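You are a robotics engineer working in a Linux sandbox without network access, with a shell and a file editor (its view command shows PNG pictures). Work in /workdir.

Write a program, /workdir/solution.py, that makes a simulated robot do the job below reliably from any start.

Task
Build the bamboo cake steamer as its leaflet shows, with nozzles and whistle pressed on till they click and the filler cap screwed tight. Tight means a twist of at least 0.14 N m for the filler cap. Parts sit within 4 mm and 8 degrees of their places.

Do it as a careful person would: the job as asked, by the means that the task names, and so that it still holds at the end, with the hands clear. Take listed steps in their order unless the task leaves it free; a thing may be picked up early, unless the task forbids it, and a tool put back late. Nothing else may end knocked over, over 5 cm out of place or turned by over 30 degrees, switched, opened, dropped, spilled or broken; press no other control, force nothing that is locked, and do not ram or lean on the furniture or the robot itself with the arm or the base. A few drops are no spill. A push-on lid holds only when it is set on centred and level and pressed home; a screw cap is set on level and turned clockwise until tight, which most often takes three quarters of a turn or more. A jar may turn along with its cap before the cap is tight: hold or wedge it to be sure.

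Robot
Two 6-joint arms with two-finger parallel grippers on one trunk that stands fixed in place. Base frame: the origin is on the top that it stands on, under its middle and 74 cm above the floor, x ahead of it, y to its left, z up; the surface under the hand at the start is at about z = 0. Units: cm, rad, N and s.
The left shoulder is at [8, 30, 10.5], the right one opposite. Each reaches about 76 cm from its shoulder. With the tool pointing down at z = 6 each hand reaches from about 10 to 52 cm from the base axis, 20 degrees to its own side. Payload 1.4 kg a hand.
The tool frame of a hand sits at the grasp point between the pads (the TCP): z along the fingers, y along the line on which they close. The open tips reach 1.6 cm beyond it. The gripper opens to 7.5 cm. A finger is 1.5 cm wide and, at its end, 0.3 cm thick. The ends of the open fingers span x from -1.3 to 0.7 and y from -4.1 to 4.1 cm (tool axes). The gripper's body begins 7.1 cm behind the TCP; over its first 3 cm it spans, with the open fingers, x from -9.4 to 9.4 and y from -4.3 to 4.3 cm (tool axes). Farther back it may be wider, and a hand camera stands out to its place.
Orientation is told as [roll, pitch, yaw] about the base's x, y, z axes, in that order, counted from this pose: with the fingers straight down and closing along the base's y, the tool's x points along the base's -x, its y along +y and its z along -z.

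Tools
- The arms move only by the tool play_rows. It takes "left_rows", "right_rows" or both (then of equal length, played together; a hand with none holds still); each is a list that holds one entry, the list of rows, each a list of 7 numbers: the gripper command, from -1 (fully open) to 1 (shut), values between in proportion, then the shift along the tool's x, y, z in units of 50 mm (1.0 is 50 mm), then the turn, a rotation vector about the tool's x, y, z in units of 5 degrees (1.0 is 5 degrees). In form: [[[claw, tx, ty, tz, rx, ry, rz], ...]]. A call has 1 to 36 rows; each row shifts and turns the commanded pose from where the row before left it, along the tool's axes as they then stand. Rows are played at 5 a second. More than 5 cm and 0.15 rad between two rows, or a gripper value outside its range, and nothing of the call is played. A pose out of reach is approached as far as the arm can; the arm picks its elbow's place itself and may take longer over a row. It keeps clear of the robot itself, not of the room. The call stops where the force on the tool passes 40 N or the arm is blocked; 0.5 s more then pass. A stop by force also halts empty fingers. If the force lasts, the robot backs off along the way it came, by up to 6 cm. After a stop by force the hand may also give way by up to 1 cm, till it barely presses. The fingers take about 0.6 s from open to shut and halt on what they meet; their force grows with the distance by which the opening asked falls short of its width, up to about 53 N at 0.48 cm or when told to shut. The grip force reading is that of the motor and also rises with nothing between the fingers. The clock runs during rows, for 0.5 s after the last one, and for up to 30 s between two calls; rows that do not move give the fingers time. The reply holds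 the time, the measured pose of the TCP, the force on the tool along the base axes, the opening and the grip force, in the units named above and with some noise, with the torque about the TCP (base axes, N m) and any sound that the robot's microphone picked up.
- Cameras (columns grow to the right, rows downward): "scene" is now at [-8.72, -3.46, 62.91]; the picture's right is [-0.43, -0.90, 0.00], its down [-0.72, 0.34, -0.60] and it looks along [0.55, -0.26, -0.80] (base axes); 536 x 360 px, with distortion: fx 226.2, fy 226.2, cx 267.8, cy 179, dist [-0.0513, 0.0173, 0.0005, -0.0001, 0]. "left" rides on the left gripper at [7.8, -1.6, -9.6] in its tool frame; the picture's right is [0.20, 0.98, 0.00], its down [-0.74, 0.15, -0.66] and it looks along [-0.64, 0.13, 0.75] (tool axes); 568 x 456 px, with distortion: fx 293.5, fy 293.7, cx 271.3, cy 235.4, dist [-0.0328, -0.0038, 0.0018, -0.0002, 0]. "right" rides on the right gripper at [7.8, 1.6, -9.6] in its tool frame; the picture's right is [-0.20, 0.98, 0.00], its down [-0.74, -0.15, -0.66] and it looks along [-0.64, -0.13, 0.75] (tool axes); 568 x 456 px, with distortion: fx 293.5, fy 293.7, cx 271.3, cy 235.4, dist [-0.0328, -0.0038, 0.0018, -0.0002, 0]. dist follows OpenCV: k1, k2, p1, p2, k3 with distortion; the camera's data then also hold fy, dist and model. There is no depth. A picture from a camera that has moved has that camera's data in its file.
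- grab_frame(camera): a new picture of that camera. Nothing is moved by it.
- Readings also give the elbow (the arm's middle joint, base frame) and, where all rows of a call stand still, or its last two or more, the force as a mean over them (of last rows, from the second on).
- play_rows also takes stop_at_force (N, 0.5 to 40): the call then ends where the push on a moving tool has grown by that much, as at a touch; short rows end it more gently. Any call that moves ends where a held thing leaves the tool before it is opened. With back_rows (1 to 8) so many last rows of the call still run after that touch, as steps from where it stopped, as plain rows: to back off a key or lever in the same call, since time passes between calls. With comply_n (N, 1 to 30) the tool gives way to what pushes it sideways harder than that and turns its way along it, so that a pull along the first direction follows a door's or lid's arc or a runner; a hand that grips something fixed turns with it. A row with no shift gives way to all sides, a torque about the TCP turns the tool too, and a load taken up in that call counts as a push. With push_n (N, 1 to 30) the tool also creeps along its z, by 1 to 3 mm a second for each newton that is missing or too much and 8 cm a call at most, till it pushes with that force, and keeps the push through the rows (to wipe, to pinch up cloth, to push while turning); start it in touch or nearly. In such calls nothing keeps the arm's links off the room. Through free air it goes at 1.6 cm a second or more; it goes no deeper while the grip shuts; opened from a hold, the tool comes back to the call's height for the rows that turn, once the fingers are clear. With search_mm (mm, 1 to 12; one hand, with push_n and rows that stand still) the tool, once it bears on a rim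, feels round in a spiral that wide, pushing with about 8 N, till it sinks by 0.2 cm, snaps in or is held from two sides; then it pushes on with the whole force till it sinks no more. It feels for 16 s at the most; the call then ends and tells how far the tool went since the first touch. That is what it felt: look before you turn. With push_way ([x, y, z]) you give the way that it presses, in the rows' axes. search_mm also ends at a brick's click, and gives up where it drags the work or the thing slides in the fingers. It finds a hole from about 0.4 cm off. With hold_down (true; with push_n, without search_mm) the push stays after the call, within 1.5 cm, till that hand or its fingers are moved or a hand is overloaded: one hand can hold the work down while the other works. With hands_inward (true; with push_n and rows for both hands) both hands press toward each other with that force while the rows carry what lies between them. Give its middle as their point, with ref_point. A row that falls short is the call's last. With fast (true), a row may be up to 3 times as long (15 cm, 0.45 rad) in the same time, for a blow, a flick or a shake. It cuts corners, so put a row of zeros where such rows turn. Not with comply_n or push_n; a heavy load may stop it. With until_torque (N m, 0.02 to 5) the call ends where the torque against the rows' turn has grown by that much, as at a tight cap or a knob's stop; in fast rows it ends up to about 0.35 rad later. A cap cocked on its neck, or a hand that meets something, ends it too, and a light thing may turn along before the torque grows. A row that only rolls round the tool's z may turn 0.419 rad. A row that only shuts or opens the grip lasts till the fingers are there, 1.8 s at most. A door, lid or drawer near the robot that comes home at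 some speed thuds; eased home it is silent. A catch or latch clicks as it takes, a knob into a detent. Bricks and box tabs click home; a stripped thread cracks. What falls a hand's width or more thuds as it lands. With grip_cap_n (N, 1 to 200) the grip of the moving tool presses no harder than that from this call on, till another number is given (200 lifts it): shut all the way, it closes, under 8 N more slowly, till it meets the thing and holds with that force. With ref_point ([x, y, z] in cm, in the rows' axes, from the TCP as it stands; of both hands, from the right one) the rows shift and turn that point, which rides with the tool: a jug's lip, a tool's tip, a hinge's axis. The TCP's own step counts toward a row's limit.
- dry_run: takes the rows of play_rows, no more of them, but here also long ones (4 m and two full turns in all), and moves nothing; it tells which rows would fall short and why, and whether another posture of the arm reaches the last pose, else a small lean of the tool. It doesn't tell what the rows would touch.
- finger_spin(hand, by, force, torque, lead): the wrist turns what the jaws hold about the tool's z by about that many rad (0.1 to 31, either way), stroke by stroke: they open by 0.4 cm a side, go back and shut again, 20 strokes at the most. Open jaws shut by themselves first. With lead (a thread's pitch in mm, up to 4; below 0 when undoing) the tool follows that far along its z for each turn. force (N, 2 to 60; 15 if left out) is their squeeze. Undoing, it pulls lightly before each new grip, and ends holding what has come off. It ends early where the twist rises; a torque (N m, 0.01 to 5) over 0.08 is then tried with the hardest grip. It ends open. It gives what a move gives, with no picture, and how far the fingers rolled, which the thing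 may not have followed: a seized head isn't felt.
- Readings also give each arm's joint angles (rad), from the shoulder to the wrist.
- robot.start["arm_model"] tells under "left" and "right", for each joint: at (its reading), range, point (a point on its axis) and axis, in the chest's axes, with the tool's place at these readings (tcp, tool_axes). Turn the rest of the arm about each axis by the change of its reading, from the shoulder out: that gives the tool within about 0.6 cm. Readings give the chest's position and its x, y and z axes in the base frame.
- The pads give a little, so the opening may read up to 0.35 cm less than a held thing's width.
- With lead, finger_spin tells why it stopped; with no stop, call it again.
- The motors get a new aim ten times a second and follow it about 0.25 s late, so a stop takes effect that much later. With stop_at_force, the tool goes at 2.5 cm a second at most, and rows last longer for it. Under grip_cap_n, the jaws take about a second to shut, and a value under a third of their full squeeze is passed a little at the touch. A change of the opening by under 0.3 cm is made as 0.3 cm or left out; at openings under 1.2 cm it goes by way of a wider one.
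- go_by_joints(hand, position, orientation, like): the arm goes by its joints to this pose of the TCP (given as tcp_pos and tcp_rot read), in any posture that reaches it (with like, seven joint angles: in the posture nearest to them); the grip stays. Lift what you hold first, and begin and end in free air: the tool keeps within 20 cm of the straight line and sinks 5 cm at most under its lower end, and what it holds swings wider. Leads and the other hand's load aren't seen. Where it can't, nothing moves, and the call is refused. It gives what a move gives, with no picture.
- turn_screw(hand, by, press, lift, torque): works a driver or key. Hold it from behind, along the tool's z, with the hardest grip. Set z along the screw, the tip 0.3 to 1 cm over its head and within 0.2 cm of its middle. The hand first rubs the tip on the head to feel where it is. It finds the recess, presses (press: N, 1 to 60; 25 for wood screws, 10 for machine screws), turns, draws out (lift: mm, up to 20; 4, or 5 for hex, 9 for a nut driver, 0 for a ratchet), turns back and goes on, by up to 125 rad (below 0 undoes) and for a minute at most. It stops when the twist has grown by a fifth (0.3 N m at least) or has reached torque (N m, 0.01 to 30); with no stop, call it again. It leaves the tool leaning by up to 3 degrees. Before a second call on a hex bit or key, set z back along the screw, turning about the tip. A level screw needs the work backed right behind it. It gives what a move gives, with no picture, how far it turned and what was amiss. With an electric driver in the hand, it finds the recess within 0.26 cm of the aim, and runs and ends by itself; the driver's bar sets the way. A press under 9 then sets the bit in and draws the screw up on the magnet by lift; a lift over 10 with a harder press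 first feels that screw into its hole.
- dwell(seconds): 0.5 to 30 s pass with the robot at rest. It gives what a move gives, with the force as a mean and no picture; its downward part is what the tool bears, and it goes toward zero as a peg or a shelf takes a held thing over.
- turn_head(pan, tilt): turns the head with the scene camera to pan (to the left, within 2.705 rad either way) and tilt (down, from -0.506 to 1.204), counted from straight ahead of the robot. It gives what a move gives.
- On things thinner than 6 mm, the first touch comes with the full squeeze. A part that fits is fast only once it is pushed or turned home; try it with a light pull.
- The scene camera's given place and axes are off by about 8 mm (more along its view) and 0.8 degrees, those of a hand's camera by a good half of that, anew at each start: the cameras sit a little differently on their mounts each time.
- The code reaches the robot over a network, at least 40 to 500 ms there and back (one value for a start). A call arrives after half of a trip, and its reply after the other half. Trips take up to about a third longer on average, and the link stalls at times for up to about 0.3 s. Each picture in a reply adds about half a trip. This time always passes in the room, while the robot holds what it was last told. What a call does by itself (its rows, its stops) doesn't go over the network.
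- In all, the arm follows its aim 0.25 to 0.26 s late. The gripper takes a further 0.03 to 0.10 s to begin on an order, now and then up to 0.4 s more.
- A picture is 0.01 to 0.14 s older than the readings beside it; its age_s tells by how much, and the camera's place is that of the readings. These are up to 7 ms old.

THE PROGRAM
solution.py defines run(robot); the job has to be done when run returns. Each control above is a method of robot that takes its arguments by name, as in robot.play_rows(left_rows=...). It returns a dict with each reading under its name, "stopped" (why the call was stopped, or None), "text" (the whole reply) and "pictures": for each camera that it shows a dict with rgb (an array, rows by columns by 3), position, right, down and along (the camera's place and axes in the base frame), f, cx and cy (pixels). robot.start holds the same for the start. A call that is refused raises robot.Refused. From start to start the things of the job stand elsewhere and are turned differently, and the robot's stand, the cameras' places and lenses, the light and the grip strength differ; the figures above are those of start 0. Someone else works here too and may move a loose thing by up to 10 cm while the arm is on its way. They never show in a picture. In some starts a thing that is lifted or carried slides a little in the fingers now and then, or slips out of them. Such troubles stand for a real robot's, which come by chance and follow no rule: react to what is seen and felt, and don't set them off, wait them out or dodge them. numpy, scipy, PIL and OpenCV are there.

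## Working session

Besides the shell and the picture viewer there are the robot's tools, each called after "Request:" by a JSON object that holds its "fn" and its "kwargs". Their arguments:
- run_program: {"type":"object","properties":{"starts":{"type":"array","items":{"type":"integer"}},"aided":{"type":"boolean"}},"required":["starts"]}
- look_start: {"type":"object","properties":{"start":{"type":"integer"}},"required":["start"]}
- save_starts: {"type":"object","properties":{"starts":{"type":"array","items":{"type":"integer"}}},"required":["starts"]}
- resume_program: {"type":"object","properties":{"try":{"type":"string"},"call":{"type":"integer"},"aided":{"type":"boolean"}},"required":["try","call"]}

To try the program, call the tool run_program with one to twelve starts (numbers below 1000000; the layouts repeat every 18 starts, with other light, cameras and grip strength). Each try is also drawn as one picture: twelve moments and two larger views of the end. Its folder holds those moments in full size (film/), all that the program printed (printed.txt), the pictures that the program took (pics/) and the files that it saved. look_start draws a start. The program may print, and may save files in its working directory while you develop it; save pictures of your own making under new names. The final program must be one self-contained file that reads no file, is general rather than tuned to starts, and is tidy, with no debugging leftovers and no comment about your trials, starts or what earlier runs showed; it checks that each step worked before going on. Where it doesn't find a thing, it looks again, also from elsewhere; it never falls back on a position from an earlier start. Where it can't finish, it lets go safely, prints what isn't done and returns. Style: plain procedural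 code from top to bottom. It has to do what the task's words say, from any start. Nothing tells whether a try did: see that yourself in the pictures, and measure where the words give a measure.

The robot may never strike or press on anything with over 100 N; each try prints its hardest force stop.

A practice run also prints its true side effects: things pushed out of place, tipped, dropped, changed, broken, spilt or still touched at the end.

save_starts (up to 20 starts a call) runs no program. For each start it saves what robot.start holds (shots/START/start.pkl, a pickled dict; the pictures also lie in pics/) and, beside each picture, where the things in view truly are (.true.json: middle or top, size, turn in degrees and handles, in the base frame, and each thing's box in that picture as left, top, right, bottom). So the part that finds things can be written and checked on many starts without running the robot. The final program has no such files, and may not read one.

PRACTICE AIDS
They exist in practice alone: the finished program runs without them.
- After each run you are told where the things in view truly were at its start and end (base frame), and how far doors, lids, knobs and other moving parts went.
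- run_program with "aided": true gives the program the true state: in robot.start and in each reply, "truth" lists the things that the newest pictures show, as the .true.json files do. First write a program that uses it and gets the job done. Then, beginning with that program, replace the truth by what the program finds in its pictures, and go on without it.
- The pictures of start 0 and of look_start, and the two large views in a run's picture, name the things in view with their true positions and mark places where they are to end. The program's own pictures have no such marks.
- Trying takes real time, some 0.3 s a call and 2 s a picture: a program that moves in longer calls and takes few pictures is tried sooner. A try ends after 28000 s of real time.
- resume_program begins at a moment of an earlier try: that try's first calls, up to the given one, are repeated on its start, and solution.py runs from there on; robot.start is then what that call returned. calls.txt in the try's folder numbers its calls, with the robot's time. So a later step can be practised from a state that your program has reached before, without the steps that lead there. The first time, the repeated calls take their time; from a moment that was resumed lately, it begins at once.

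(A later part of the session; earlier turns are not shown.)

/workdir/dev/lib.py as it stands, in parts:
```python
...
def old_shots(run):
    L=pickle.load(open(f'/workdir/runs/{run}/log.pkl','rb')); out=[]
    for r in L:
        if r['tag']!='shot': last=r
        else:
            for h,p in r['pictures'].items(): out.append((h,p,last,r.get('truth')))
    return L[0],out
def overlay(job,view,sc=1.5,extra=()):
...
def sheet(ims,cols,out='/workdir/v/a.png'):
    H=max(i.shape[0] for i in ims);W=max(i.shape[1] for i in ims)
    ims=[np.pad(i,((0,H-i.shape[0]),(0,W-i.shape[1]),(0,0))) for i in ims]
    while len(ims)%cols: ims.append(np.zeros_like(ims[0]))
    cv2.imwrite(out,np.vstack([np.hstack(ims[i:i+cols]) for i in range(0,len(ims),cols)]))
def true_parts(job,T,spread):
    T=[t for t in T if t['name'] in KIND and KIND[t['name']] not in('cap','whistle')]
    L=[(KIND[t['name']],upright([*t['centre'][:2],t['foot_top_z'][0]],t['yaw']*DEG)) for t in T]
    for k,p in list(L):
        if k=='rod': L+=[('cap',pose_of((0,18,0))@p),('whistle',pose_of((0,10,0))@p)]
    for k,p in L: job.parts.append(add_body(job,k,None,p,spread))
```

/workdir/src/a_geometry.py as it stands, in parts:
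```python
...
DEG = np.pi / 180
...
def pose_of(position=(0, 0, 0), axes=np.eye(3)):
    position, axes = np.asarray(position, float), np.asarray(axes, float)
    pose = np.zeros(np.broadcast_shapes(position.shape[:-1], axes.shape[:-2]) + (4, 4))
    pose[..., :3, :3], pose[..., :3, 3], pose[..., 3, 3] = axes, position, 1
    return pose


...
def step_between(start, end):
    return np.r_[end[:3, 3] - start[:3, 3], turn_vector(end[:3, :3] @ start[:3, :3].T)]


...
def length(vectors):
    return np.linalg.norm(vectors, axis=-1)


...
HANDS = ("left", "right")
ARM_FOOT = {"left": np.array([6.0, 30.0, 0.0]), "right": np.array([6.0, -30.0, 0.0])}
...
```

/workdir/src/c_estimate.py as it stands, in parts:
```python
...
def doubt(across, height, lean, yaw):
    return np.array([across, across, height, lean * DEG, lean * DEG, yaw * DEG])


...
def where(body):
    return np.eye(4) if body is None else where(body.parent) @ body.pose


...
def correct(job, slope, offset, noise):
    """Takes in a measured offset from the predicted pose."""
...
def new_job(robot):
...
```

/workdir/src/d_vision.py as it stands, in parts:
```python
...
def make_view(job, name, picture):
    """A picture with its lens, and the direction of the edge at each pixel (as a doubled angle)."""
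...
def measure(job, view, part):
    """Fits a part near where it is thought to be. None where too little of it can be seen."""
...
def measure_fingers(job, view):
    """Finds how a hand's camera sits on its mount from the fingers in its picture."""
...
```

```bash
cd /workdir && cat dev/lib.py dev/t5.py dev/mont.py tr.py; cat solution.py | head -120
```

```text
import glob as _g, pickle, sys, time, json
for _f in sorted(_g.glob('/workdir/src/*.py')): exec(compile(open(_f).read(),_f,'exec'))
np.set_printoptions(precision=2, suppress=True, linewidth=200)
KIND={'steamer boiler':'boiler','steam deck':'deck','sieve cup':'cup','bamboo tube':'tube','tube stopper':'stopper','push rod':'rod','steam nozzle':'nozzle','filler cap':'cap','steam whistle':'whistle'}
def old_shots(run):
    L=pickle.load(open(f'/workdir/runs/{run}/log.pkl','rb')); out=[]
    for r in L:
        if r['tag']!='shot': last=r
        else:
            for h,p in r['pictures'].items(): out.append((h,p,last,r.get('truth')))
    return L[0],out
def overlay(job,view,sc=1.5,extra=()):
    im=cv2.resize(np.clip(view.image[...,::-1],0,255).astype(np.uint8),None,fx=sc,fy=sc,interpolation=cv2.INTER_CUBIC)
    pts=list(extra)
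    for p in job.parts:
        if not p.lost:
            e,_=visible_edges(job,view,p,where(p)); pts.append((project(view,apply(where(p),e[:,:3])),(0,255,255)))
    for u,col in pts:
        for x in u: cv2.circle(im,tuple(np.round(((x+.5)*sc-.5)*8).astype(int).tolist()),5,col,-1,cv2.LINE_AA,3)
    return im[::-1,::-1].copy() if view.name in HANDS else im
def sheet(ims,cols,out='/workdir/v/a.png'):
    H=max(i.shape[0] for i in ims);W=max(i.shape[1] for i in ims)
    ims=[np.pad(i,((0,H-i.shape[0]),(0,W-i.shape[1]),(0,0))) for i in ims]
    while len(ims)%cols: ims.append(np.zeros_like(ims[0]))
    cv2.imwrite(out,np.vstack([np.hstack(ims[i:i+cols]) for i in range(0,len(ims),cols)]))
def true_parts(job,T,spread):
    T=[t for t in T if t['name'] in KIND and KIND[t['name']] not in('cap','whistle')]
    L=[(KIND[t['name']],upright([*t['centre'][:2],t['foot_top_z'][0]],t['yaw']*DEG)) for t in T]
    for k,p in list(L):
        if k=='rod': L+=[('cap',pose_of((0,18,0))@p),('whistle',pose_of((0,10,0))@p)]
    for k,p in L: job.parts.append(add_body(job,k,None,p,spread))
from lib import *
# colour statistics from the head pictures with true poses
stats={}
for i in range(18):
    st=pickle.load(open(f'../shots/{i}/start.pkl','rb')); job=new_job(Record(start=st))
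    true_parts(job,json.load(open(f'../shots/{i}/pics/000_scene.true.json'))['things'],doubt(.04,.02,.05,.4))
    t=time.process_time()
    f=[measure_fingers(job,make_view(job,h,st['pictures'][h])) for h in HANDS]
    v=make_view(job,'scene',st['pictures']['scene']); sc={}
    for p in sorted(job.parts,key=lambda p:p.kind not in('stopper','cap')):
        m=measure(job,v,p)
        if m:
            sc.setdefault(p.kind,[]).append(round(float(m.score),2))
            if m.score>.3: correct(job,m.slope,m.offset,m.noise)
    if i<6: print(i,f,'%.1f'%(time.process_time()-t),step_between(np.eye(4),v.camera.pose)*[1,1,1,57,57,57],{k:min(x) for k,x in sc.items()})
    L=np.log(v.image+4); ch=np.dstack([L[...,0]-L[...,1],L[...,2]-L[...,1],L[...,1]])
    ref=np.median(sample(ch,project(v,np.array([[(x,y,0) for x in range(2,16,2) for y in range(-18,19,2)]],float)))[0],0); stats.setdefault('ref',[]).append(ref)
    PT={'stopper':[(0,0,3.1),(-1.4,0,1.4)],'cap':[(0,0,2.32)],'nozzle':[(-.85,0,1.9),(-1.2,0,.9)],'tube':[(-2,0,2),(-2,0,4.5)],'rod':[(0,0,8.22),(-.6,0,5)],'cup':[(0,0,2),(1,0,2)],'whistle':[(-.5,0,5.2),(-1.05,0,4.5)],'deck':[(x,y,1.03) for x in(-6,6) for y in(-6,-1)],'boiler':[(x,y,8) for x in(-6,0,6) for y in(-4,4)]}
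    for p in job.parts:
        T=where(p) if p.kind in('deck','boiler') else upright(where(p)[:3,3],np.arctan2(where(p)[1,3],where(p)[0,3]+9))
        for k,P in [(p.kind,PT[p.kind])]+([('cream',[(-5,-4,0),(-5,4,0)])] if p.kind=='whistle' else [('blue',[(x,11,0) for x in(-7,0,7)])] if p.kind=='deck' else []):
            P=apply(T,np.array(P,float)); P=P[unhidden(job,v,P,p)]
            if len(P): stats.setdefault(k,[]).extend(sample(ch,project(v,P)[None])[0]-ref)
for k,x in stats.items(): print(k,len(x),np.percentile(x,[3,20,50,80,97],axis=0).T.round(2).tolist() if 0 else ' '.join(str(a) for a in np.percentile(x,[3,20,50,80,97],axis=0).T))
import sys,cv2,numpy as np,glob
# usage: mont.py out cols scale files...
out,cols,sc=sys.argv[1],int(sys.argv[2]),float(sys.argv[3]); ims=[]
for f in sys.argv[4:]:
    im=cv2.imread(f)
    if '_left' in f or '_right' in f: im=im[::-1,::-1].copy()
    im=cv2.resize(im,None,fx=sc,fy=sc,interpolation=cv2.INTER_AREA if sc<1 else cv2.INTER_CUBIC)
    cv2.putText(im,f.split('/')[-1][:-4],(4,14),0,0.5,(0,255,255),1); ims.append(im)
H=max(i.shape[0] for i in ims);W=max(i.shape[1] for i in ims)
ims=[np.pad(i,((0,H-i.shape[0]),(0,W-i.shape[1]),(0,0))) for i in ims]
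while len(ims)%cols: ims.append(np.zeros_like(ims[0]))
cv2.imwrite(out,np.vstack([np.hstack(ims[i:i+cols]) for i in range(0,len(ims),cols)]))
import json,pickle,sys,numpy as np
for i in range(18):
    d=pickle.load(open(f'shots/{i}/start.pkl','rb'))
    t=json.load(open(f'shots/{i}/pics/000_scene.true.json'))['things']
    s=d['pictures']['scene']
    print('==',i,'L',d['left_tcp_pos'],'R',d['right_tcp_pos'],'head',d['head pan, tilt'],'cam',s['position'],s['f'],d['pictures']['left']['f'],d['pictures']['right']['f'])
    by={}
    for x in t: by.setdefault(x['name'],[]).append(x)
    print('  '+' | '.join(n.split()[-1]+': '+' '.join('(%.0f,%.0f%s)'%(x['centre'][0],x['centre'][1],(',y%d'%x['yaw'] if n in('steamer boiler','steam deck') else '')+(',T%d'%x['tilt'] if x['tilt'] else '')) for x in v) for n,v in by.items()))
"""Builds the bamboo cake steamer in the order of its leaflet.

Lengths are in cm, angles in rad, forces in N. A pose is a 4 x 4 matrix.
"""
import itertools
from types import SimpleNamespace as Record

import cv2
import numpy as np
from scipy.spatial import ConvexHull
from scipy.spatial.transform import Rotation


# ---------------------------------------------------------------- poses

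DEG = np.pi / 180
UP = np.array([0.0, 0.0, 1.0])


def turn(vector):
    return Rotation.from_rotvec(vector).as_matrix()


def turn_vector(axes):
    return Rotation.from_matrix(axes).as_rotvec()


def pose_of(position=(0, 0, 0), axes=np.eye(3)):
    position, axes = np.asarray(position, float), np.asarray(axes, float)
    pose = np.zeros(np.broadcast_shapes(position.shape[:-1], axes.shape[:-2]) + (4, 4))
    pose[..., :3, :3], pose[..., :3, 3], pose[..., 3, 3] = axes, position, 1
    return pose


def upright(position, yaw=0.0):
    return pose_of(position, turn(np.multiply.outer(yaw, UP)))


def inverse(pose):
    return np.linalg.inv(pose)


def apply(pose, points):
    return points @ np.swapaxes(pose[..., :3, :3], -1, -2) + pose[..., None, :3, 3]


def nudged(pose, step):
    """The pose shifted by step[:3] and turned about its own origin by step[3:]."""
    return pose_of(pose[:3, 3] + step[:3], turn(step[3:]) @ pose[:3, :3])


def step_between(start, end):
    return np.r_[end[:3, 3] - start[:3, 3], turn_vector(end[:3, :3] @ start[:3, :3].T)]


def raised(pose, height):
    return pose_of(UP * height) @ pose


def yaw_of(pose):
    return np.arctan2(-pose[..., 0, 1], pose[..., 1, 1])


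def lean_of(pose):
    return np.arccos(np.clip(pose[2, 2], -1, 1))


def wrapped(angle):
    return (angle + np.pi) % (2 * np.pi) - np.pi


def length(vectors):
    return np.linalg.norm(vectors, axis=-1)


def unit(vectors):
    return vectors / (length(vectors)[..., None] + 1e-12)


def lever(offset):
    """Turns a small step of a body into the step of a point that lies at this offset."""
    matrix = np.eye(6)
    matrix[:3, 3:] = np.cross(np.eye(3), offset).T
    return matrix


# ---------------------------------------------------------------- the arms
# Joint angles count from the posture with the upper arm upright and the fingers down.

HANDS = ("left", "right")
ARM_FOOT = {"left": np.array([6.0, 30.0, 0.0]), "right": np.array([6.0, -30.0, 0.0])}
FINGERS_DOWN = np.diag([-1.0, 1.0, -1.0])
JOINT_AXES = np.array([[0, 0, 1], [0, 1, 0], [0, 1, 0], [0, 1, 0], [1, 0, 0], [0, 0, 1]], float)
LINKS = np.array([[2, 0, 10.5], [0, 0, 26.4], [24.5, 0, 6], [0, 0, -7.4], [0, 0, 0], [-4.4, 0, -16.625]])
JOINT_LOW = np.array([-2.58, -1.535, -1.535, -3.1, -1.535, -2.059])
JOINT_HIGH = np.array([2.58, 2.059, 1.483, -0.035, 1.535, 2.059])
LINK_WEIGHTS = np.array([0.0, 12.0, 9.0, 4.0, 3.5, 6.0])


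def tool_axes(yaw, tilt):
    """Fingers that close level, leaning by tilt from straight down toward the heading yaw."""
    return turn(np.multiply.outer(yaw, UP)) @ turn(np.multiply.outer(tilt, [0, -1, 0])) @ FINGERS_DOWN


def arm_chain(joints):
    """Tool pose, joint positions (and the TCP) and joint axes, all from the arm's foot."""
    axes, position = np.eye(3), np.zeros(joints.shape[:-1] + (3,))
    points, directions = [position], []
    for i in range(6):
        axes = axes @ turn(np.multiply.outer(joints[..., i], JOINT_AXES[i]))
        position = position + axes @ LINKS[i]
        points.append(position)
        directions.append(axes @ JOINT_AXES[i])
    return pose_of(position, axes @ FINGERS_DOWN), np.stack(points, -2), np.stack(directions, -2)


def arm_joints(pose):
    """Joint angles for a tool pose given from the arm's foot, and how much reach is left."""
    axes = pose[..., :3, :3] @ FINGERS_DOWN
    wrist = pose[..., :3, 3] - axes @ LINKS[5]
```

View /workdir/start0/pics/000_scene.png

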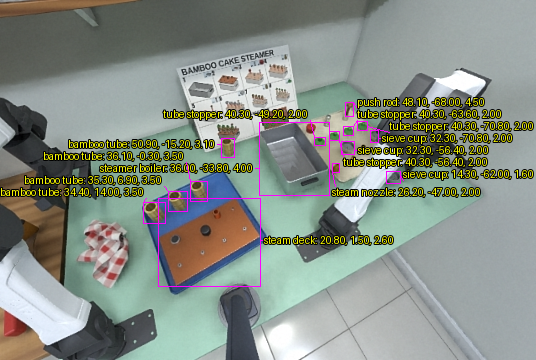

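```bash
cd /workdir && python3 tr.py; ls v pics runs/005_start3 runs/004_start3 runs/004_start3/pics | head -150; cat dev/e3.py
```

```text
== 0 L [39.84, 29.8, 13.36] R [8.6, -64.23, 13.13] head [-0.443, 0.922] cam [-8.72 -3.46 62.91] 226.2 293.5 293.5
  boiler: (36,-34,y176) | deck: (21,2,y-83) | cup: (12,-49) (32,-56) (14,-62) (32,-71) | tube: (34,14) (35,7) (36,-0) (51,-15) | stopper: (40,-49) (40,-56) (40,-64) (40,-71) | rod: (48,-68) | nozzle: (26,-47)
== 1 L [39.94, 29.77, 11.67] R [39.95, -29.75, 13.02] head [0.346, 1.016] cam [-9.02  2.51 62.18] 260.6 293.5 293.5
  boiler: (36,18,y-89) | deck: (26,49,y-88) | cup: (32,-4) (16,-0) (25,-14) (32,-26) | tube: (41,60) (41,53) (41,46) (48,18) | stopper: (40,-4) (40,-11) (40,-19) (40,-26) | rod: (48,-23) | nozzle: (32,-14)
== 2 L [39.79, 29.76, 13.26] R [39.84, -29.83, 13.09] head [0.356, 1.108] cam [-9.7   2.34 61.51] 249.6 293.5 293.5
  boiler: (31,12,y80) | deck: (27,45,y-84) | cup: (30,-8) (32,-16) (23,-15) (32,-31) | tube: (41,57) (42,50) (43,43) (46,11) | stopper: (40,-9) (40,-16) (40,-24) (40,-31) | rod: (48,-28) | nozzle: (14,-14)
== 3 L [39.89, 29.78, 12.18] R [39.68, -29.82, 13.13] head [0.284, 1.004] cam [-8.79  2.11 62.28] 294.9 293.5 293.5
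  boiler: (32,12,y92) | deck: (24,44,y-94) | cup: (32,-9) (32,-16) (32,-24) (32,-31) | tube: (40,54) (40,47) (39,40) (45,10) | stopper: (40,-9) (40,-16) (40,-24) (40,-31) | rod: (48,-28) | nozzle: (19,-6)
== 4 L [40.0, 29.76, 11.66] R [39.76, -29.84, 13.08] head [0.209, 0.939] cam [-8.23  1.65 62.76] 244.1 293.5 293.5
  boiler: (32,6,y149) | deck: (22,43,y-92) | cup: (27,-14) (10,-15) (28,-27) (27,-36) | tube: (37,53) (37,46) (37,39) (41,33) | stopper: (35,-14) (35,-21) (35,-29) (35,-36) | rod: (43,-33) | nozzle: (24,-21)
== 5 L [39.9, 29.78, 12.88] R [40.01, -29.81, 13.05] head [0.333, 1.061] cam [-9.28  2.32 61.81] 222.9 293.5 293.5
  boiler: (34,16,y-92) | deck: (27,49,y-83) | cup: (12,-7) (31,-16) (18,-18) (32,-26) | tube: (40,62) (41,54) (42,47) (51,16) | stopper: (40,-4) (40,-11) (40,-19) (40,-26) | rod: (48,-23) | nozzle: (32,-8)
== 6 L [39.85, 29.81, 12.54] R [39.85, -29.76, 13.08] head [0.272, 1.047] cam [-9.08  1.93 61.94] 263.4 293.5 293.5
  boiler: (27,11,y152) | deck: (24,47,y-92) | cup: (32,-13) (10,-14) (17,-13) (32,-31) | tube: (40,57) (40,50) (39,43) (48,24) | stopper: (40,-9) (40,-16) (40,-24) (40,-31) | rod: (48,-28) | nozzle: (31,-22)
== 7 L [39.86, 29.76, 13.18] R [8.65, -64.23, 13.13] head [-0.419, 1.044] cam [-9.41 -2.94 61.97] 280.2 293.5 293.5
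  boiler: (30,-24,y-9) | deck: (27,5,y-83) | cup: (28,-47) (9,-48) (17,-69) (32,-71) | tube: (40,18) (41,11) (42,4) (40,-4) | stopper: (40,-49) (40,-56) (40,-64) (40,-71) | rod: (48,-68) | nozzle: (22,-50)
== 8 L [39.96, 29.77, 11.03] R [15.8, -53.9, 13.16] head [-0.36, 1.016] cam [-9.06 -2.61 62.17] 279.5 293.5 293.5
  boiler: (32,-20,y-173) | deck: (29,14,y-84) | cup: (28,-39) (32,-46) (26,-55) (32,-61) | tube: (43,27) (44,20) (44,12) (45,5) | stopper: (40,-39) (40,-46) (40,-54) (40,-61) | rod: (48,-58) | nozzle: (31,-52)
== 9 L [40.01, 29.79, 11.52] R [39.9, -29.8, 13.08] head [0.138, 1.155] cam [-9.71  0.88 61.22] 235.4 293.5 293.5
  boiler: (22,2,y31) | deck: (25,36,y-94) | cup: (12,-17) (27,-26) (27,-34) (27,-41) | tube: (41,46) (40,38) (40,31) (44,13) | stopper: (35,-19) (35,-26) (35,-34) (35,-41) | rod: (43,-38) | nozzle: (25,-20)
== 10 L [39.87, 29.79, 13.05] R [39.95, -29.76, 13.04] head [0.229, 0.995] cam [-8.63  1.72 62.34] 293.1 293.5 293.5
  boiler: (35,11,y162) | deck: (28,46,y-96) | cup: (31,-8) (32,-22) (10,-8) (32,-31) | tube: (44,55) (43,48) (42,41) (38,27) | stopper: (40,-9) (40,-16) (40,-24) (40,-31) | rod: (48,-28) | nozzle: (23,-12)
== 11 L [39.86, 29.77, 12.9] R [39.83, -29.79, 13.08] head [0.201, 1.093] cam [-9.29  1.37 61.63] 228.8 293.5 293.5
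  boiler: (36,12,y169) | deck: (28,47,y-89) | cup: (32,-9) (32,-16) (10,-9) (32,-31) | tube: (43,58) (43,51) (43,44) (56,37) | stopper: (40,-9) (40,-16) (40,-24) (40,-31) | rod: (48,-28) | nozzle: (24,-7)
== 12 L [39.9, 29.78, 12.34] R [39.86, -29.78, 13.09] head [0.209, 1.014] cam [-8.72  1.55 62.19] 264.7 293.5 293.5
  boiler: (28,12,y24) | deck: (29,46,y-93) | cup: (23,-26) (32,-16) (30,-24) (32,-31) | tube: (44,56) (44,49) (44,42) (48,5) | stopper: (40,-9) (40,-16) (40,-24) (40,-31) | rod: (48,-28) | nozzle: (22,-16)
== 13 L [39.81, 29.8, 13.13] R [39.75, -29.79, 12.95] head [0.25, 1.121] cam [-9.58  1.63 61.43] 256.9 293.5 293.5
  boiler: (29,12,y4) | deck: (28,45,y-98) | cup: (32,-9) (26,-9) (18,-20) (32,-31) | tube: (44,53) (43,46) (42,39) (48,23) | stopper: (40,-9) (40,-16) (40,-24) (40,-31) | rod: (48,-28) | nozzle: (5,-12)
== 14 L [39.7, 29.75, 13.22] R [39.73, -29.81, 13.1] head [0.288, 1.147] cam [-9.85  1.82 61.27] 245.2 293.5 293.5
  boiler: (23,17,y84) | deck: (21,51,y-84) | cup: (19,-18) (27,-11) (27,-18) (27,-26) | tube: (35,63) (36,56) (37,49) (42,20) | stopper: (35,-4) (35,-11) (35,-19) (35,-26) | rod: (43,-23) | nozzle: (26,-5)
== 15 L [39.9, 29.79, 12.39] R [39.73, -29.79, 13.13] head [0.337, 1.005] cam [-8.93  2.48 62.26] 257.2 293.5 293.5
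  boiler: (28,10,y21) | deck: (24,42,y-85) | cup: (32,-14) (14,-7) (26,-24) (32,-31) | tube: (38,54) (39,47) (40,40) (51,8) | stopper: (40,-9) (40,-16) (40,-24) (40,-31) | rod: (48,-28) | nozzle: (14,-20)
== 16 L [39.91, 29.77, 11.65] R [39.86, -29.86, 13.08] head [0.414, 1.171] cam [-10.31   2.49  61.12] 284.1 293.5 293.5
  boiler: (30,17,y-91) | deck: (16,52,y-90) | cup: (10,-1) (20,-11) (24,-18) (27,-26) | tube: (31,63) (31,56) (31,48) (45,21) | stopper: (35,-4) (35,-11) (35,-19) (35,-26) | rod: (43,-23) | nozzle: (8,-8)
== 17 L [39.76, 29.81, 13.18] R [39.93, -29.82, 13.08] head [0.171, 1.114] cam [-9.42  1.14 61.49] 247.0 293.5 293.5
  boiler: (37,18,y172) | deck: (28,46,y-94) | cup: (10,-6) (32,-16) (17,-14) (32,-31) | tube: (44,55) (43,48) (43,41) (51,-1) | stopper: (40,-9) (40,-16) (40,-24) (40,-31) | rod: (48,-28) | nozzle: (27,-11)
pics:

runs/004_start3:
calls.txt
film
film.png
log.pkl
pics
printed.txt
solution.py

runs/004_start3/pics:
000_left.json
000_left.png
000_right.json
000_right.png
000_scene.json
000_scene.png
002_left.json
002_left.png
004_left.json
004_left.png
006_left.json
006_left.png
009_left.json
009_left.png
011_left.json
011_left.png
013_right.json
013_right.png
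015_right.json
015_right.png
018_right.json
018_right.png
020_right.json
020_right.png
022_right.json
022_right.png
025_left.json
025_left.png
028_left.json
028_left.png
030_left.json
030_left.png
033_left.json
033_left.png
035_left.json
035_left.png
037_left.json
037_left.png
041_right.json
041_right.png
043_right.json
043_right.png
046_right.json
046_right.png
048_right.json
048_right.png
051_right.json
051_right.png
053_right.json
053_right.png
056_right.json
056_right.png
058_right.json
058_right.png
060_right.json
060_right.png
063_right.json
063_right.png
065_right.json
065_right.png
067_right.json
067_right.png
070_right.json
070_right.png
072_right.json
072_right.png
075_right.json
075_right.png
077_right.json
077_right.png
080_right.json
080_right.png
082_right.json
082_right.png
084_right.json
084_right.png
087_right.json
087_right.png
089_right.json
089_right.png
091_right.json
091_right.png
094_scene.json
094_scene.png
096_scene.json
096_scene.png
097_scene.json
097_scene.png
099_scene.json
099_scene.png

runs/005_start3:
calls.txt
dry.pkl
film
film.png
log.pkl
out.txt
pics
printed.txt
solution.py

v:
a.png
b.png
m0.png
m1.png
import pickle,time
np.set_printoptions(precision=2, suppress=True, linewidth=200)
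LOG=[]
def run(robot):
    out=open('out.txt','w')
    def say(*a): print(*a,file=out,flush=True)
    h='right'
    def rp(r): return pose_of(r[h+'_tcp_pos'],Rotation.from_euler('xyz',r[h+'_tcp_rot']).as_matrix()@FINGERS_DOWN)
    S={'c':rp(robot.start)}
    def rows(a,b,claw,step=2.0):
        d=step_between(a,b); n=int(max(length(d[:3])/step,length(d[3:])/.1))+1; o=[]
        for i in range(n):
            s=step_between(np.eye(4),inverse(nudged(a,d*i/n))@nudged(a,d*(i+1)/n)); o.append([claw]+list(map(float,np.r_[s[:3]/5,s[3:]/DEG/5])))
        return o
    def go(p,yaw,tilt,step=2.,tag='',**k):
        T=pose_of(p,tool_axes(yaw*DEG,tilt*DEG)); t=time.time()
        r=robot.play_rows(right_rows=[rows(S['c'],T,1,step)+[[1,0,0,0,0,0,0]]*3],**k); S['c']=T; LOG.append((tag,T,r))
        d=step_between(T,rp(r)); say(tag,p,tilt,d[:3],d[3:]/DEG,r[h+'_force'],r[h+'_moment'],r['stopped'],{a:b for a,b in r.items() if a not in robot.start and 'allow' not in a},'%.1f'%(time.time()-t))
    # self-collision probes
    res=[]; t=time.time()
    for rr in (11,13,15,18,21):
        for tilt in (-15,0,15,25):
            for ry in (0,50,90,-50,-90):
                T=pose_of([6+rr*np.cos(.6),-30+rr*np.sin(.6),3],tool_axes(.6+ry*DEG,tilt*DEG))
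                M=pose_of([6+27*np.cos(.6),-30+27*np.sin(.6),5],T[:3,:3])
                rw=[[-.5]+list(map(float,np.r_[s[:3]/5,s[3:]/DEG/5])) for s in (step_between(np.eye(4),inverse(S['c'])@M),step_between(np.eye(4),inverse(M)@T))]
                r=robot.dry_run(right_rows=[rw]); res.append((rr,tilt,ry,r))
    say('dry',time.time()-t); pickle.dump(res,open('dry.pkl','wb'))
    go([30,-12,16],40,20); go([14,10,14],78,20)
    for tilt in (20,8):
        go([14,10,4],78,tilt)
        for z in (2.5,2,1.5,1,.5,0,-.5,0,.5,1,1.5,2,3): go([14,10,z],78,tilt,.25,'press')
    go([14,10,-1],78,8,.3,'stop',stop_at_force=5)
    go([14,10,-1],78,8,.3,'hold'); go([14,10,2],78,8,1,'up')
    S['c']=rp(LOG[-1][2]); go([14,10,2.5],78,20)
    go([14,10,2.5],78,20,tag='push',push_n=20,push_way=[float(np.sin(20*DEG)),0,float(np.cos(20*DEG))]); go([14,10,2.5],78,20,tag='hold'); go([14,10,5.5],78,20,tag='up')
    S['c']=rp(LOG[-1][2]); go([14,10,2.5],78,20)
    go([14,10,2.5],78,20,tag='search',push_n=20,search_mm=4,push_way=[float(np.sin(20*DEG)),0,float(np.cos(20*DEG))]); go([14,10,2.5],78,20,tag='hold'); go([14,10,5.5],78,20,tag='up')
    pickle.dump(LOG,open('log.pkl','wb'))
    import os; say(os.getcwd(),os.path.exists('/workdir/NOTES.md'))
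```

Request:
{"fn": "look_start", "kwargs": {"start": 3}}

```text
clock: 0.0
left_tcp_pos: [39.89, 29.78, 12.18]
left_tcp_rot: [-0.004, -0.004, 0.002]
left_force: [-0.7, -0.3, -0.3]
left_moment: [-0.03, 0.0, 0.0]
left_opening: 7.5
left_grip_force: 0.0
left_joint angles: [0.005, 0.431, 0.0, 1.311, 1.396, 1.569, 0.007]
left_elbow: [19.0, 29.92, 34.5]
right_tcp_pos: [39.68, -29.82, 13.13]
right_tcp_rot: [0.002, 0.005, -0.007]
right_force: [-0.1, -0.1, -0.1]
right_moment: [0.01, 0.01, -0.01]
right_opening: 7.5
right_grip_force: 0.1
right_joint angles: [0.003, 0.435, 0.0, 1.269, 1.442, 1.569, 0.01]
right_elbow: [19.1, -30.03, 34.51]
chest position: [-0.01, -0.01, 10.5]
chest axes: [[1.0, 0.0, 0.0], [0.0, 1.0, 0.0], [0.0, 0.0, 1.0]]
head pan, tilt: [0.284, 1.004]
pictures: runs/006_start3/pics/000_scene.png, runs/006_start3/pics/000_right.png, runs/006_start3/pics/000_left.png
```

```bash
cd /workdir && python3 dev/mont.py v/a.png 4 0.62 $(ls runs/004_start3/pics/0{25,28,30,33,35,37,41,43,46,48,51,53,56,58,60,63}_*.png) && python3 dev/mont.py v/b.png 2 1.5 runs/004_start3/pics/09[4679]_scene.png; cat runs/005_start3/out.txt | cut -c1-260 | tail -22
```

```text
press [14, 10, 1] 8 [-0.07 -0.09  0.8 ] [ 0.32  0.05 -0.  ] [0.9, 0.1, 15.1] [-0.03, 0.05, 0.0] None {'left_mean force': [-0.1, -0.03, -0.27], 'right_mean force': [0.09, -0.13, 15.65]} 2.0
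press [14, 10, 0.5] 8 [-0.04 -0.15  1.19] [ 0.6  -0.01 -0.06] [-0.8, -0.7, 23.9] [-0.1, 0.03, -0.04] None {'left_mean force': [0.02, 0.2, -0.04], 'right_mean force': [-0.93, -0.73, 23.56]} 1.4
press [14, 10, 0] 8 [-0.09 -0.3   1.43] [ 0.14  0.03 -0.07] [-0.5, -1.8, 28.4] [-0.11, 0.03, 0.0] None {'left_mean force': [-0.18, -0.09, -0.09], 'right_mean force': [-0.89, -1.8, 28.47]} 1.4
press [14, 10, -0.5] 8 [-0.09 -0.41  1.54] [-0.07  0.13 -0.12] [-1.3, -3.5, 30.7] [-0.09, 0.05, 0.01] None {'left_mean force': [0.33, 0.0, 0.22], 'right_mean force': [-1.19, -3.05, 30.26]} 2.2
press [14, 10, 0] 8 [-0.1  -0.27  1.39] [-0.09  0.02 -0.02] [-0.9, -2.4, 27.6] [-0.03, 0.03, 0.02] None {'left_mean force': [0.01, -0.06, 0.16], 'right_mean force': [-1.04, -2.18, 27.9]} 1.3
press [14, 10, 0.5] 8 [-0.02 -0.12  1.16] [ 0.3  -0.06 -0.08] [-1.0, -1.1, 24.5] [-0.08, 0.02, 0.03] None {'left_mean force': [0.1, 0.02, -0.15], 'right_mean force': [-0.99, -1.23, 23.64]} 1.5
press [14, 10, 1] 8 [-0.05 -0.09  0.78] [ 0.19 -0.04  0.04] [-0.2, -2.1, 15.4] [-0.05, 0.0, -0.03] None {'left_mean force': [-0.08, 0.09, -0.18], 'right_mean force': [-0.68, -1.8, 14.98]} 2.1
press [14, 10, 1.5] 8 [-0.05 -0.08  0.38] [ 0.3  -0.06  0.04] [-1.4, -1.8, 6.3] [-0.01, 0.03, 0.01] None {'left_mean force': [0.06, 0.07, -0.13], 'right_mean force': [-0.56, -1.7, 6.25]} 1.4
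press [14, 10, 2] 8 [-0.05  0.02 -0.03] [ 0.08 -0.02  0.04] [-0.2, -1.2, -1.1] [-0.01, -0.01, -0.02] None {'left_mean force': [-0.26, -0.14, 0.18], 'right_mean force': [-0.05, -0.9, -0.03]} 1.6
press [14, 10, 3] 8 [-0.05 -0.03 -0.16] [-0.2   0.04  0.04] [-0.5, 0.4, 0.1] [0.0, 0.03, -0.01] None {'left_mean force': [0.17, 0.07, -0.17], 'right_mean force': [-0.04, -0.31, -0.28]} 2.5
stop [14, 10, -1] 8 [-0.01 -0.05  2.99] [-0.09  0.02 -0.08] [-1.3, 1.1, 1.4] [-0.05, -0.02, 0.01] stopped in row 6 (right hand): the force on the tool changed by as much as was asked; the commanded pose now lies on the row's line, as far along as the tool got 
hold [14, 10, -1] 8 [-0.01 -0.05  2.99] [-0.09  0.02 -0.08] [0.2, -0.1, 1.2] [0.01, 0.01, -0.05] None {'left_mean force': [-0.09, -0.02, -0.19], 'right_mean force': [-0.21, 0.47, 1.64]} 1.2
up [14, 10, 2] 8 [-0.1  -0.02  2.88] [-0.18  0.15  0.05] [0.2, -0.6, -0.8] [0.02, 0.0, 0.0] None {'left_mean force': [-0.03, -0.19, -0.12], 'right_mean force': [-0.11, -0.25, -0.46]} 2.2
 [14, 10, 2.5] 20 [-0.02 -0.03  0.05] [-0.    0.   -0.08] [0.1, 1.5, 0.3] [-0.01, 0.02, 0.0] None {'left_mean force': [-0.1, 0.12, 0.26], 'right_mean force': [0.49, 0.73, -0.07]} 1.5
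push [14, 10, 2.5] 20 [-0.01 -0.1  -0.98] [ 0.22 -0.05 -0.19] [-1.0, -4.2, 20.8] [-0.05, 0.07, 0.02] None {'left_mean force': [-0.03, 0.0, 0.0], 'right_mean force': [-0.81, -2.26, 11.16]} 1.3
hold [14, 10, 2.5] 20 [-0.01 -0.1  -0.98] [ 0.22 -0.05 -0.19] [-1.0, -3.7, 19.8] [-0.06, 0.02, 0.02] None {'left_mean force': [0.19, -0.03, 0.09], 'right_mean force': [-1.09, -4.02, 19.49]} 1.9
up [14, 10, 5.5] 20 [ 0.01 -0.06 -2.06] [-0.    0.   -0.08] [-0.2, 0.7, -0.9] [-0.01, 0.02, 0.01] None {'left_mean force': [-0.04, -0.14, -0.11], 'right_mean force': [0.38, -0.19, -0.37]} 1.3
 [14, 10, 2.5] 20 [ 0.04 -0.02  0.27] [ 0.11 -0.02 -0.19] [-0.3, 0.3, -0.2] [-0.03, 0.0, 0.01] None {'left_mean force': [0.24, -0.2, 0.19], 'right_mean force': [-0.35, -0.15, 0.45]} 1.0
search [14, 10, 2.5] 20 [ 0.16 -0.04 -0.88] [ 0.27  0.71 -0.83] [-1.4, -4.2, 8.8] [0.0, 0.02, 0.01] None {'left_mean force': [0.02, 0.06, 0.06], 'right_mean force': [-0.93, -2.13, 8.34], 'the right tool went since the first touch': [0.04, 0.01, 0.0]} 15.7
hold [14, 10, 2.5] 20 [ 0.16 -0.04 -0.88] [ 0.27  0.71 -0.83] [-1.1, -3.6, 10.1] [-0.01, 0.06, 0.01] None {'left_mean force': [-0.05, 0.05, -0.17], 'right_mean force': [-0.99, -3.75, 9.58]} 1.8
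up [14, 10, 5.5] 20 [ 0.34  0.1  -1.43] [ 0.41  0.02 -0.15] [-0.2, -0.6, 0.2] [0.01, 0.01, 0.01] None {'left_mean force': [0.05, -0.19, 0.07], 'right_mean force': [0.14, -0.35, -0.22]} 1.3
/workdir/runs/005_start3 True
```

View /workdir/v/a.png

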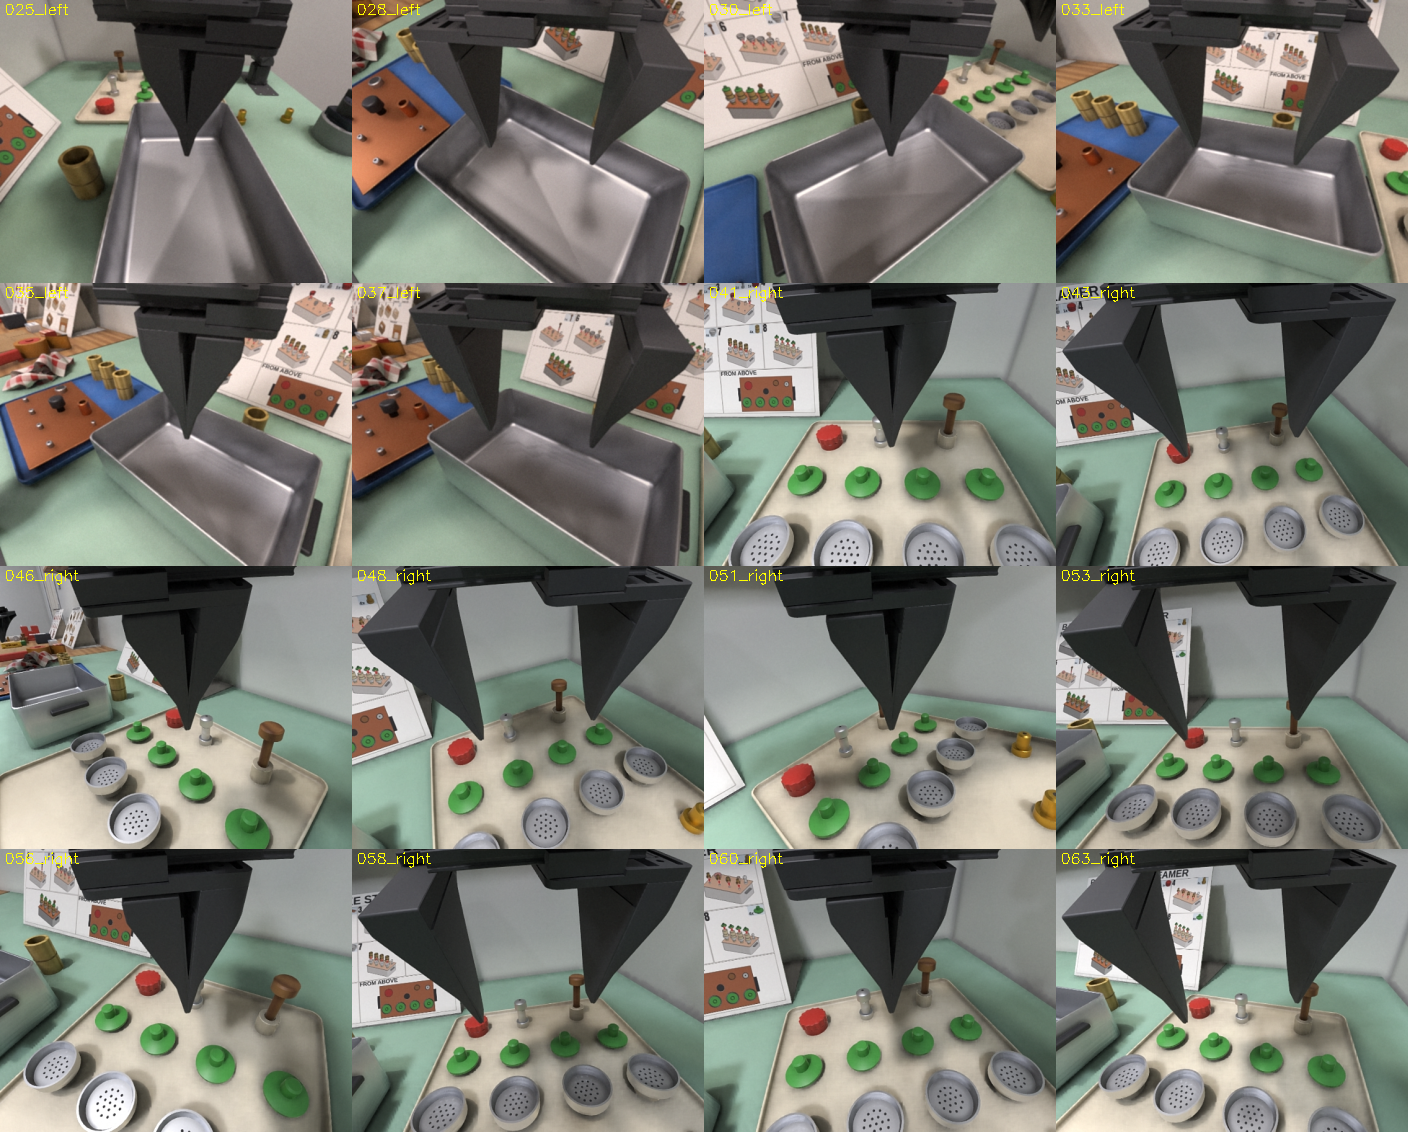

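View /workdir/v/b.png

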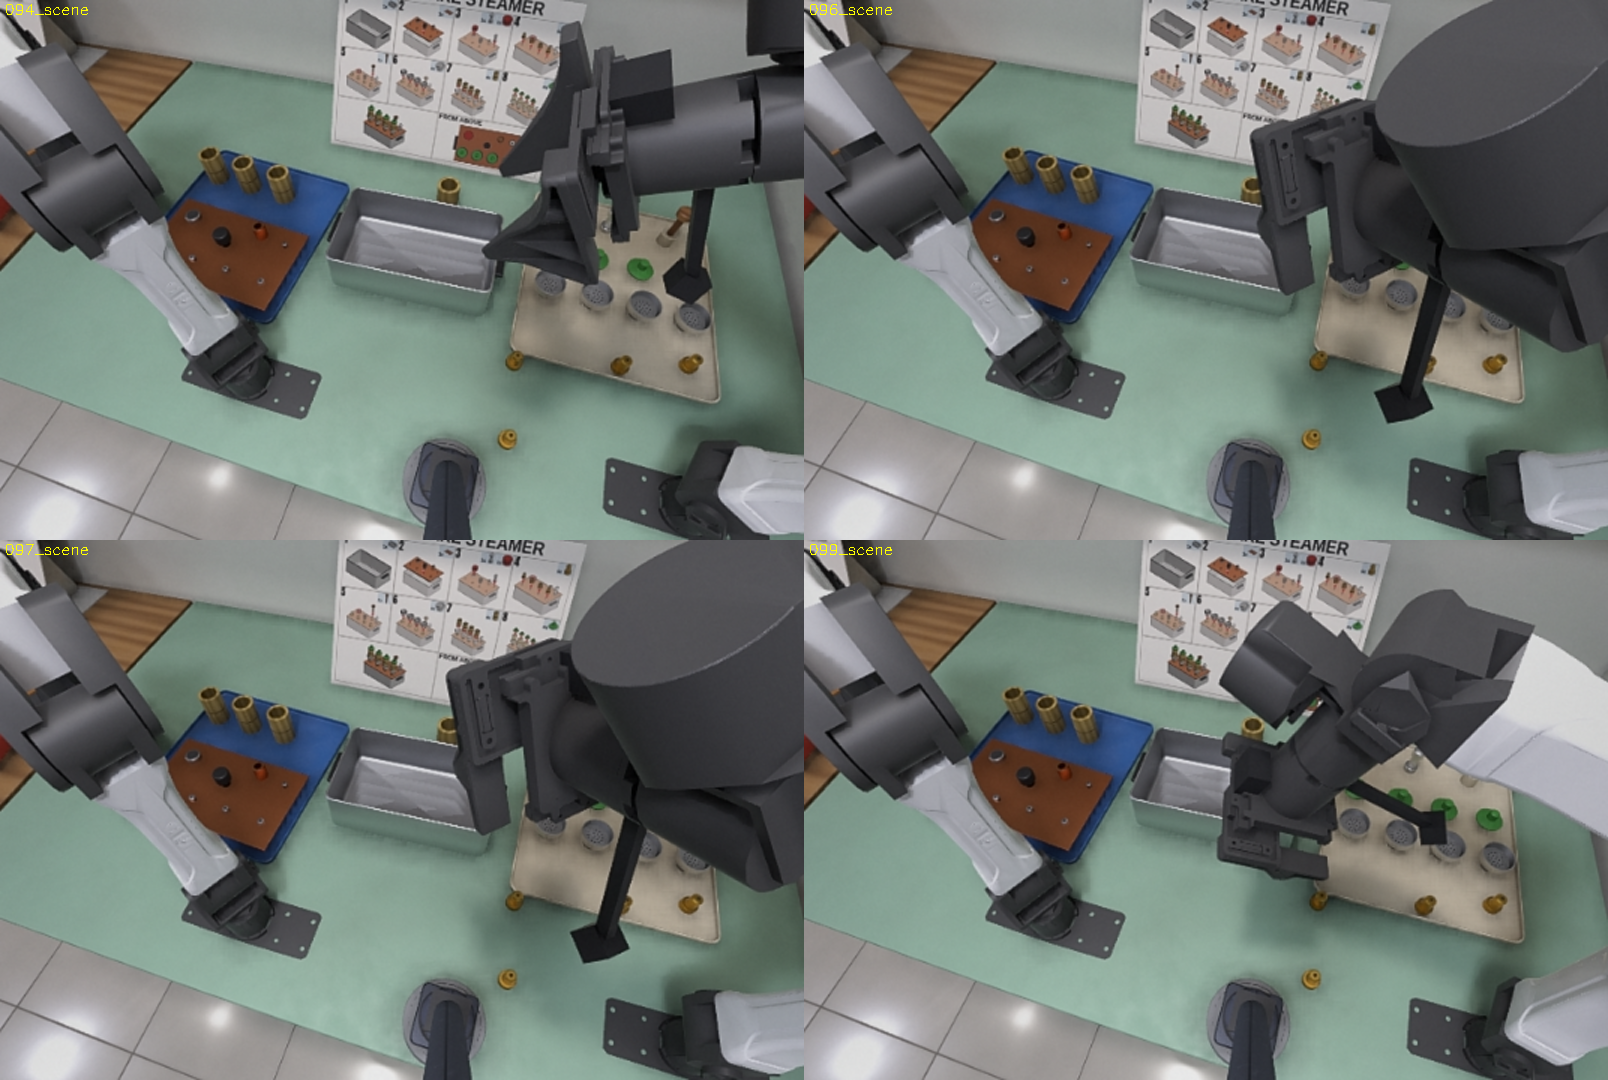

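```bash
cd /workdir/dev && cat > t6.py <<'E'
from lib import *
run=sys.argv[1]; i=int(run.split('start')[1])
st,shots=old_shots(run)
st=pickle.load(open(f'../shots/{i}/start.pkl','rb'))
job=new_job(Record(start=st))
true_parts(job,json.load(open(f'../shots/{i}/pics/000_scene.true.json'))['things'],doubt(.6,.03,.1,2))
truth=[p.pose.copy() for p in job.parts]
for h in HANDS: measure_fingers(job,make_view(job,h,st['pictures'][h]))
v=make_view(job,'scene',st['pictures']['scene'])
for p in sorted(job.parts,key=lambda p:-SHAPES[p.kind].radius):
    m=measure(job,v,p)
    if m and m.score>.35: correct(job,m.slope,m.offset,m.noise)
ims=[]
for n,(h,pic,last,tr) in enumerate(shots):
    if h=='scene': continue
    job.arms[h].opening=last[h+'_opening']
    t=time.process_time()
    if 'rgb' not in pic: print(pic.keys()); break
    v=make_view(job,h,pic); out=[]
    if n<10: measure_fingers(job,v); continue
    for p in sorted(job.parts,key=lambda p:-SHAPES[p.kind].radius/length(where(p)[:3,3]-where(v.camera)[:3,3])):
        if length(where(p)[:3,3]-where(v.camera)[:3,3])>40: continue
        m=measure(job,v,p)
        if m:
            out.append('%s %.2f/%.0f'%(p.kind[:3],m.score,m.surprise))
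            if m.score>.5 and m.surprise<40: correct(job,m.slope,m.offset,m.noise)
    print(n,h[0],'%.1fs'%(time.process_time()-t),' '.join(out))
    ims.append(overlay(job,v,.8))
for a in job.arms.values(): print(a.wrist.errors/DEG,step_between(pose_of(ARM_FOOT[a.hand]),a.foot.pose)*[1,1,1,57,57,57],step_between(a.mount,job.cameras[a.hand].pose)*[1,1,1,57,57,57])
print(np.array([step_between(T,p.pose)[:3] for p,T in zip(job.parts,truth)]).T)
sheet(ims[::3][:9],3)
E
python3 t6.py 004_start3
```

```text
10 l 0.2s boi 0.93/3 tub 0.83/2
11 l 0.1s boi 0.89/6
12 l 0.1s boi 0.88/6 cup 0.70/5 tub 0.75/1
13 l 0.1s boi 0.89/5 sto 0.81/0 tub 0.85/2
14 l 0.1s boi 0.92/4 tub 0.84/8
15 l 0.1s boi 0.88/3
16 r 0.5s cup 0.69/4 cup 0.79/2 cup 0.50/2 cup 0.69/1 sto 0.77/27 sto 0.79/7 sto 0.77/17 sto 0.70/1 cap 0.74/7 rod 0.67/4 whi 0.70/3
17 r 0.2s cup 0.80/6 cup 0.65/8 cup 0.73/6 cup 0.72/38 sto 0.79/7 sto 0.73/11 sto 0.74/1 sto 0.75/11 cap 0.69/2 rod 0.60/5 whi 0.57/1
18 r 0.3s cup 0.59/16 sto 0.84/7 cup 0.71/4 sto 0.71/3 cup 0.63/3 sto 0.72/2 sto 0.71/3 cap 0.70/1 rod 0.69/1 whi 0.63/1
19 r 0.3s cup 0.77/1 cup 0.66/1 cup 0.68/20 cup 0.72/20 sto 0.71/1 sto 0.80/1 sto 0.74/5 sto 0.70/6 cap 0.74/2 rod 0.62/4 whi 0.37/1
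20 r 0.2s cup 0.72/5 cup 0.70/2 sto 0.81/1 cup 0.72/15 sto 0.66/2 cup 0.67/5 sto 0.77/5 cap 0.77/1 sto 0.68/5 whi 0.52/1
21 r 0.3s cup 0.79/6 cup 0.75/8 cup 0.68/6 cup 0.69/3 sto 0.68/1 sto 0.78/1 sto 0.65/2 sto 0.74/1 cap 0.69/0 rod 0.51/1 whi 0.54/1
22 r 0.3s cup 0.65/2 cup 0.75/4 sto 0.87/2 cup 0.71/1 sto 0.80/1 sto 0.79/1 sto 0.66/0 cap 0.71/0 rod 0.64/2 whi 0.48/0
23 r 0.3s cup 0.78/2 cup 0.81/8 cup 0.71/2 cup 0.66/4 sto 0.75/1 sto 0.61/2 sto 0.75/0 sto 0.69/4 cap 0.69/1 rod 0.54/2 whi 0.51/0
24 r 0.3s cup 0.76/3 cup 0.71/10 cup 0.73/6 cup 0.70/7 sto 0.80/0 sto 0.71/1 sto 0.80/0 sto 0.69/1 cap 0.74/0 rod 0.58/0 whi 0.66/0
25 r 0.3s cup 0.82/1 cup 0.74/0 cup 0.71/5 cup 0.72/0 sto 0.79/1 sto 0.70/1 sto 0.68/1 sto 0.74/0 cap 0.72/1 rod 0.51/1 whi 0.58/0
26 r 0.2s cup 0.75/5 cup 0.79/2 cup 0.72/3 cup 0.70/2 sto 0.78/5 sto 0.79/1 sto 0.75/2 sto 0.67/0 cap 0.76/0 rod 0.66/1 whi 0.58/1
27 r 0.2s cup 0.81/3 cup 0.73/2 sto 0.87/2 sto 0.84/2 cup 0.67/3 sto 0.70/2 sto 0.73/1 cap 0.75/1 rod 0.60/1 whi 0.62/0
28 r 0.3s cup 0.72/8 cup 0.80/9 cup 0.71/8 cup 0.67/2 sto 0.77/1 sto 0.73/0 sto 0.73/2 sto 0.70/1 cap 0.75/1 rod 0.61/1 whi 0.57/0
29 r 0.2s cup 0.82/2 cup 0.72/3 sto 0.88/1 sto 0.83/1 cup 0.69/1 sto 0.73/1 sto 0.51/0 cap 0.76/1 rod 0.64/1 whi 0.56/0
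30 r 0.4s cup 0.76/6 cup 0.79/5 cup 0.73/4 cup 0.68/3 sto 0.77/1 sto 0.66/1 sto 0.79/0 sto 0.79/3 cap 0.75/0 rod 0.61/2 whi 0.51/0
31 r 0.2s cup 0.69/3 cup 0.72/4 cup 0.72/2 cup 0.73/6 sto 0.75/0 sto 0.73/0 sto 0.72/0 sto 0.74/1 cap 0.71/0 rod 0.61/1 whi 0.49/0
32 r 0.1s boi 0.85/1 tub 0.75/3
33 r 0.1s boi 0.91/4 tub 0.74/1
34 r 0.1s boi 0.90/10 tub 0.81/0
35 r 0.1s boi 0.88/5 tub 0.91/7
36 r 0.1s boi 0.86/3 tub 0.83/1
37 r 0.1s boi 0.84/4 tub 0.86/0
[ 0.03  1.25 -0.31  1.   -0.96 -3.05 -0.08 -0.01  0.82 -0.63] [ 0.11  0.57  0.41  0.82 -0.23 -0.  ] [ 0.33  0.15 -0.03 -0.35  0.44 -0.16]
[ 0.77  0.89  0.35 -3.48 -0.14  3.42 -0.04  0.03 -0.15  1.09] [-1.1  -0.25  0.6  -0.26 -0.73 -0.  ] [-0.67 -0.15  0.7  -0.46 -0.31 -0.34]
[[-0.27  0.   -0.02  0.   -0.01  0.07  0.    0.03  0.19 -0.08  0.05  0.19 -0.26  0.08  0.1   0.01 -0.01  0.04]
 [ 0.02  0.   -0.08  0.   -0.04 -0.07  0.   -0.04 -0.11  0.05 -0.04 -0.03  0.09 -0.05 -0.03 -0.06  0.   -0.01]
 [-0.04  0.    0.05  0.    0.01 -0.    0.    0.01 -0.06 -0.    0.02 -0.    0.02  0.02  0.02  0.   -0.02 -0.02]]
```

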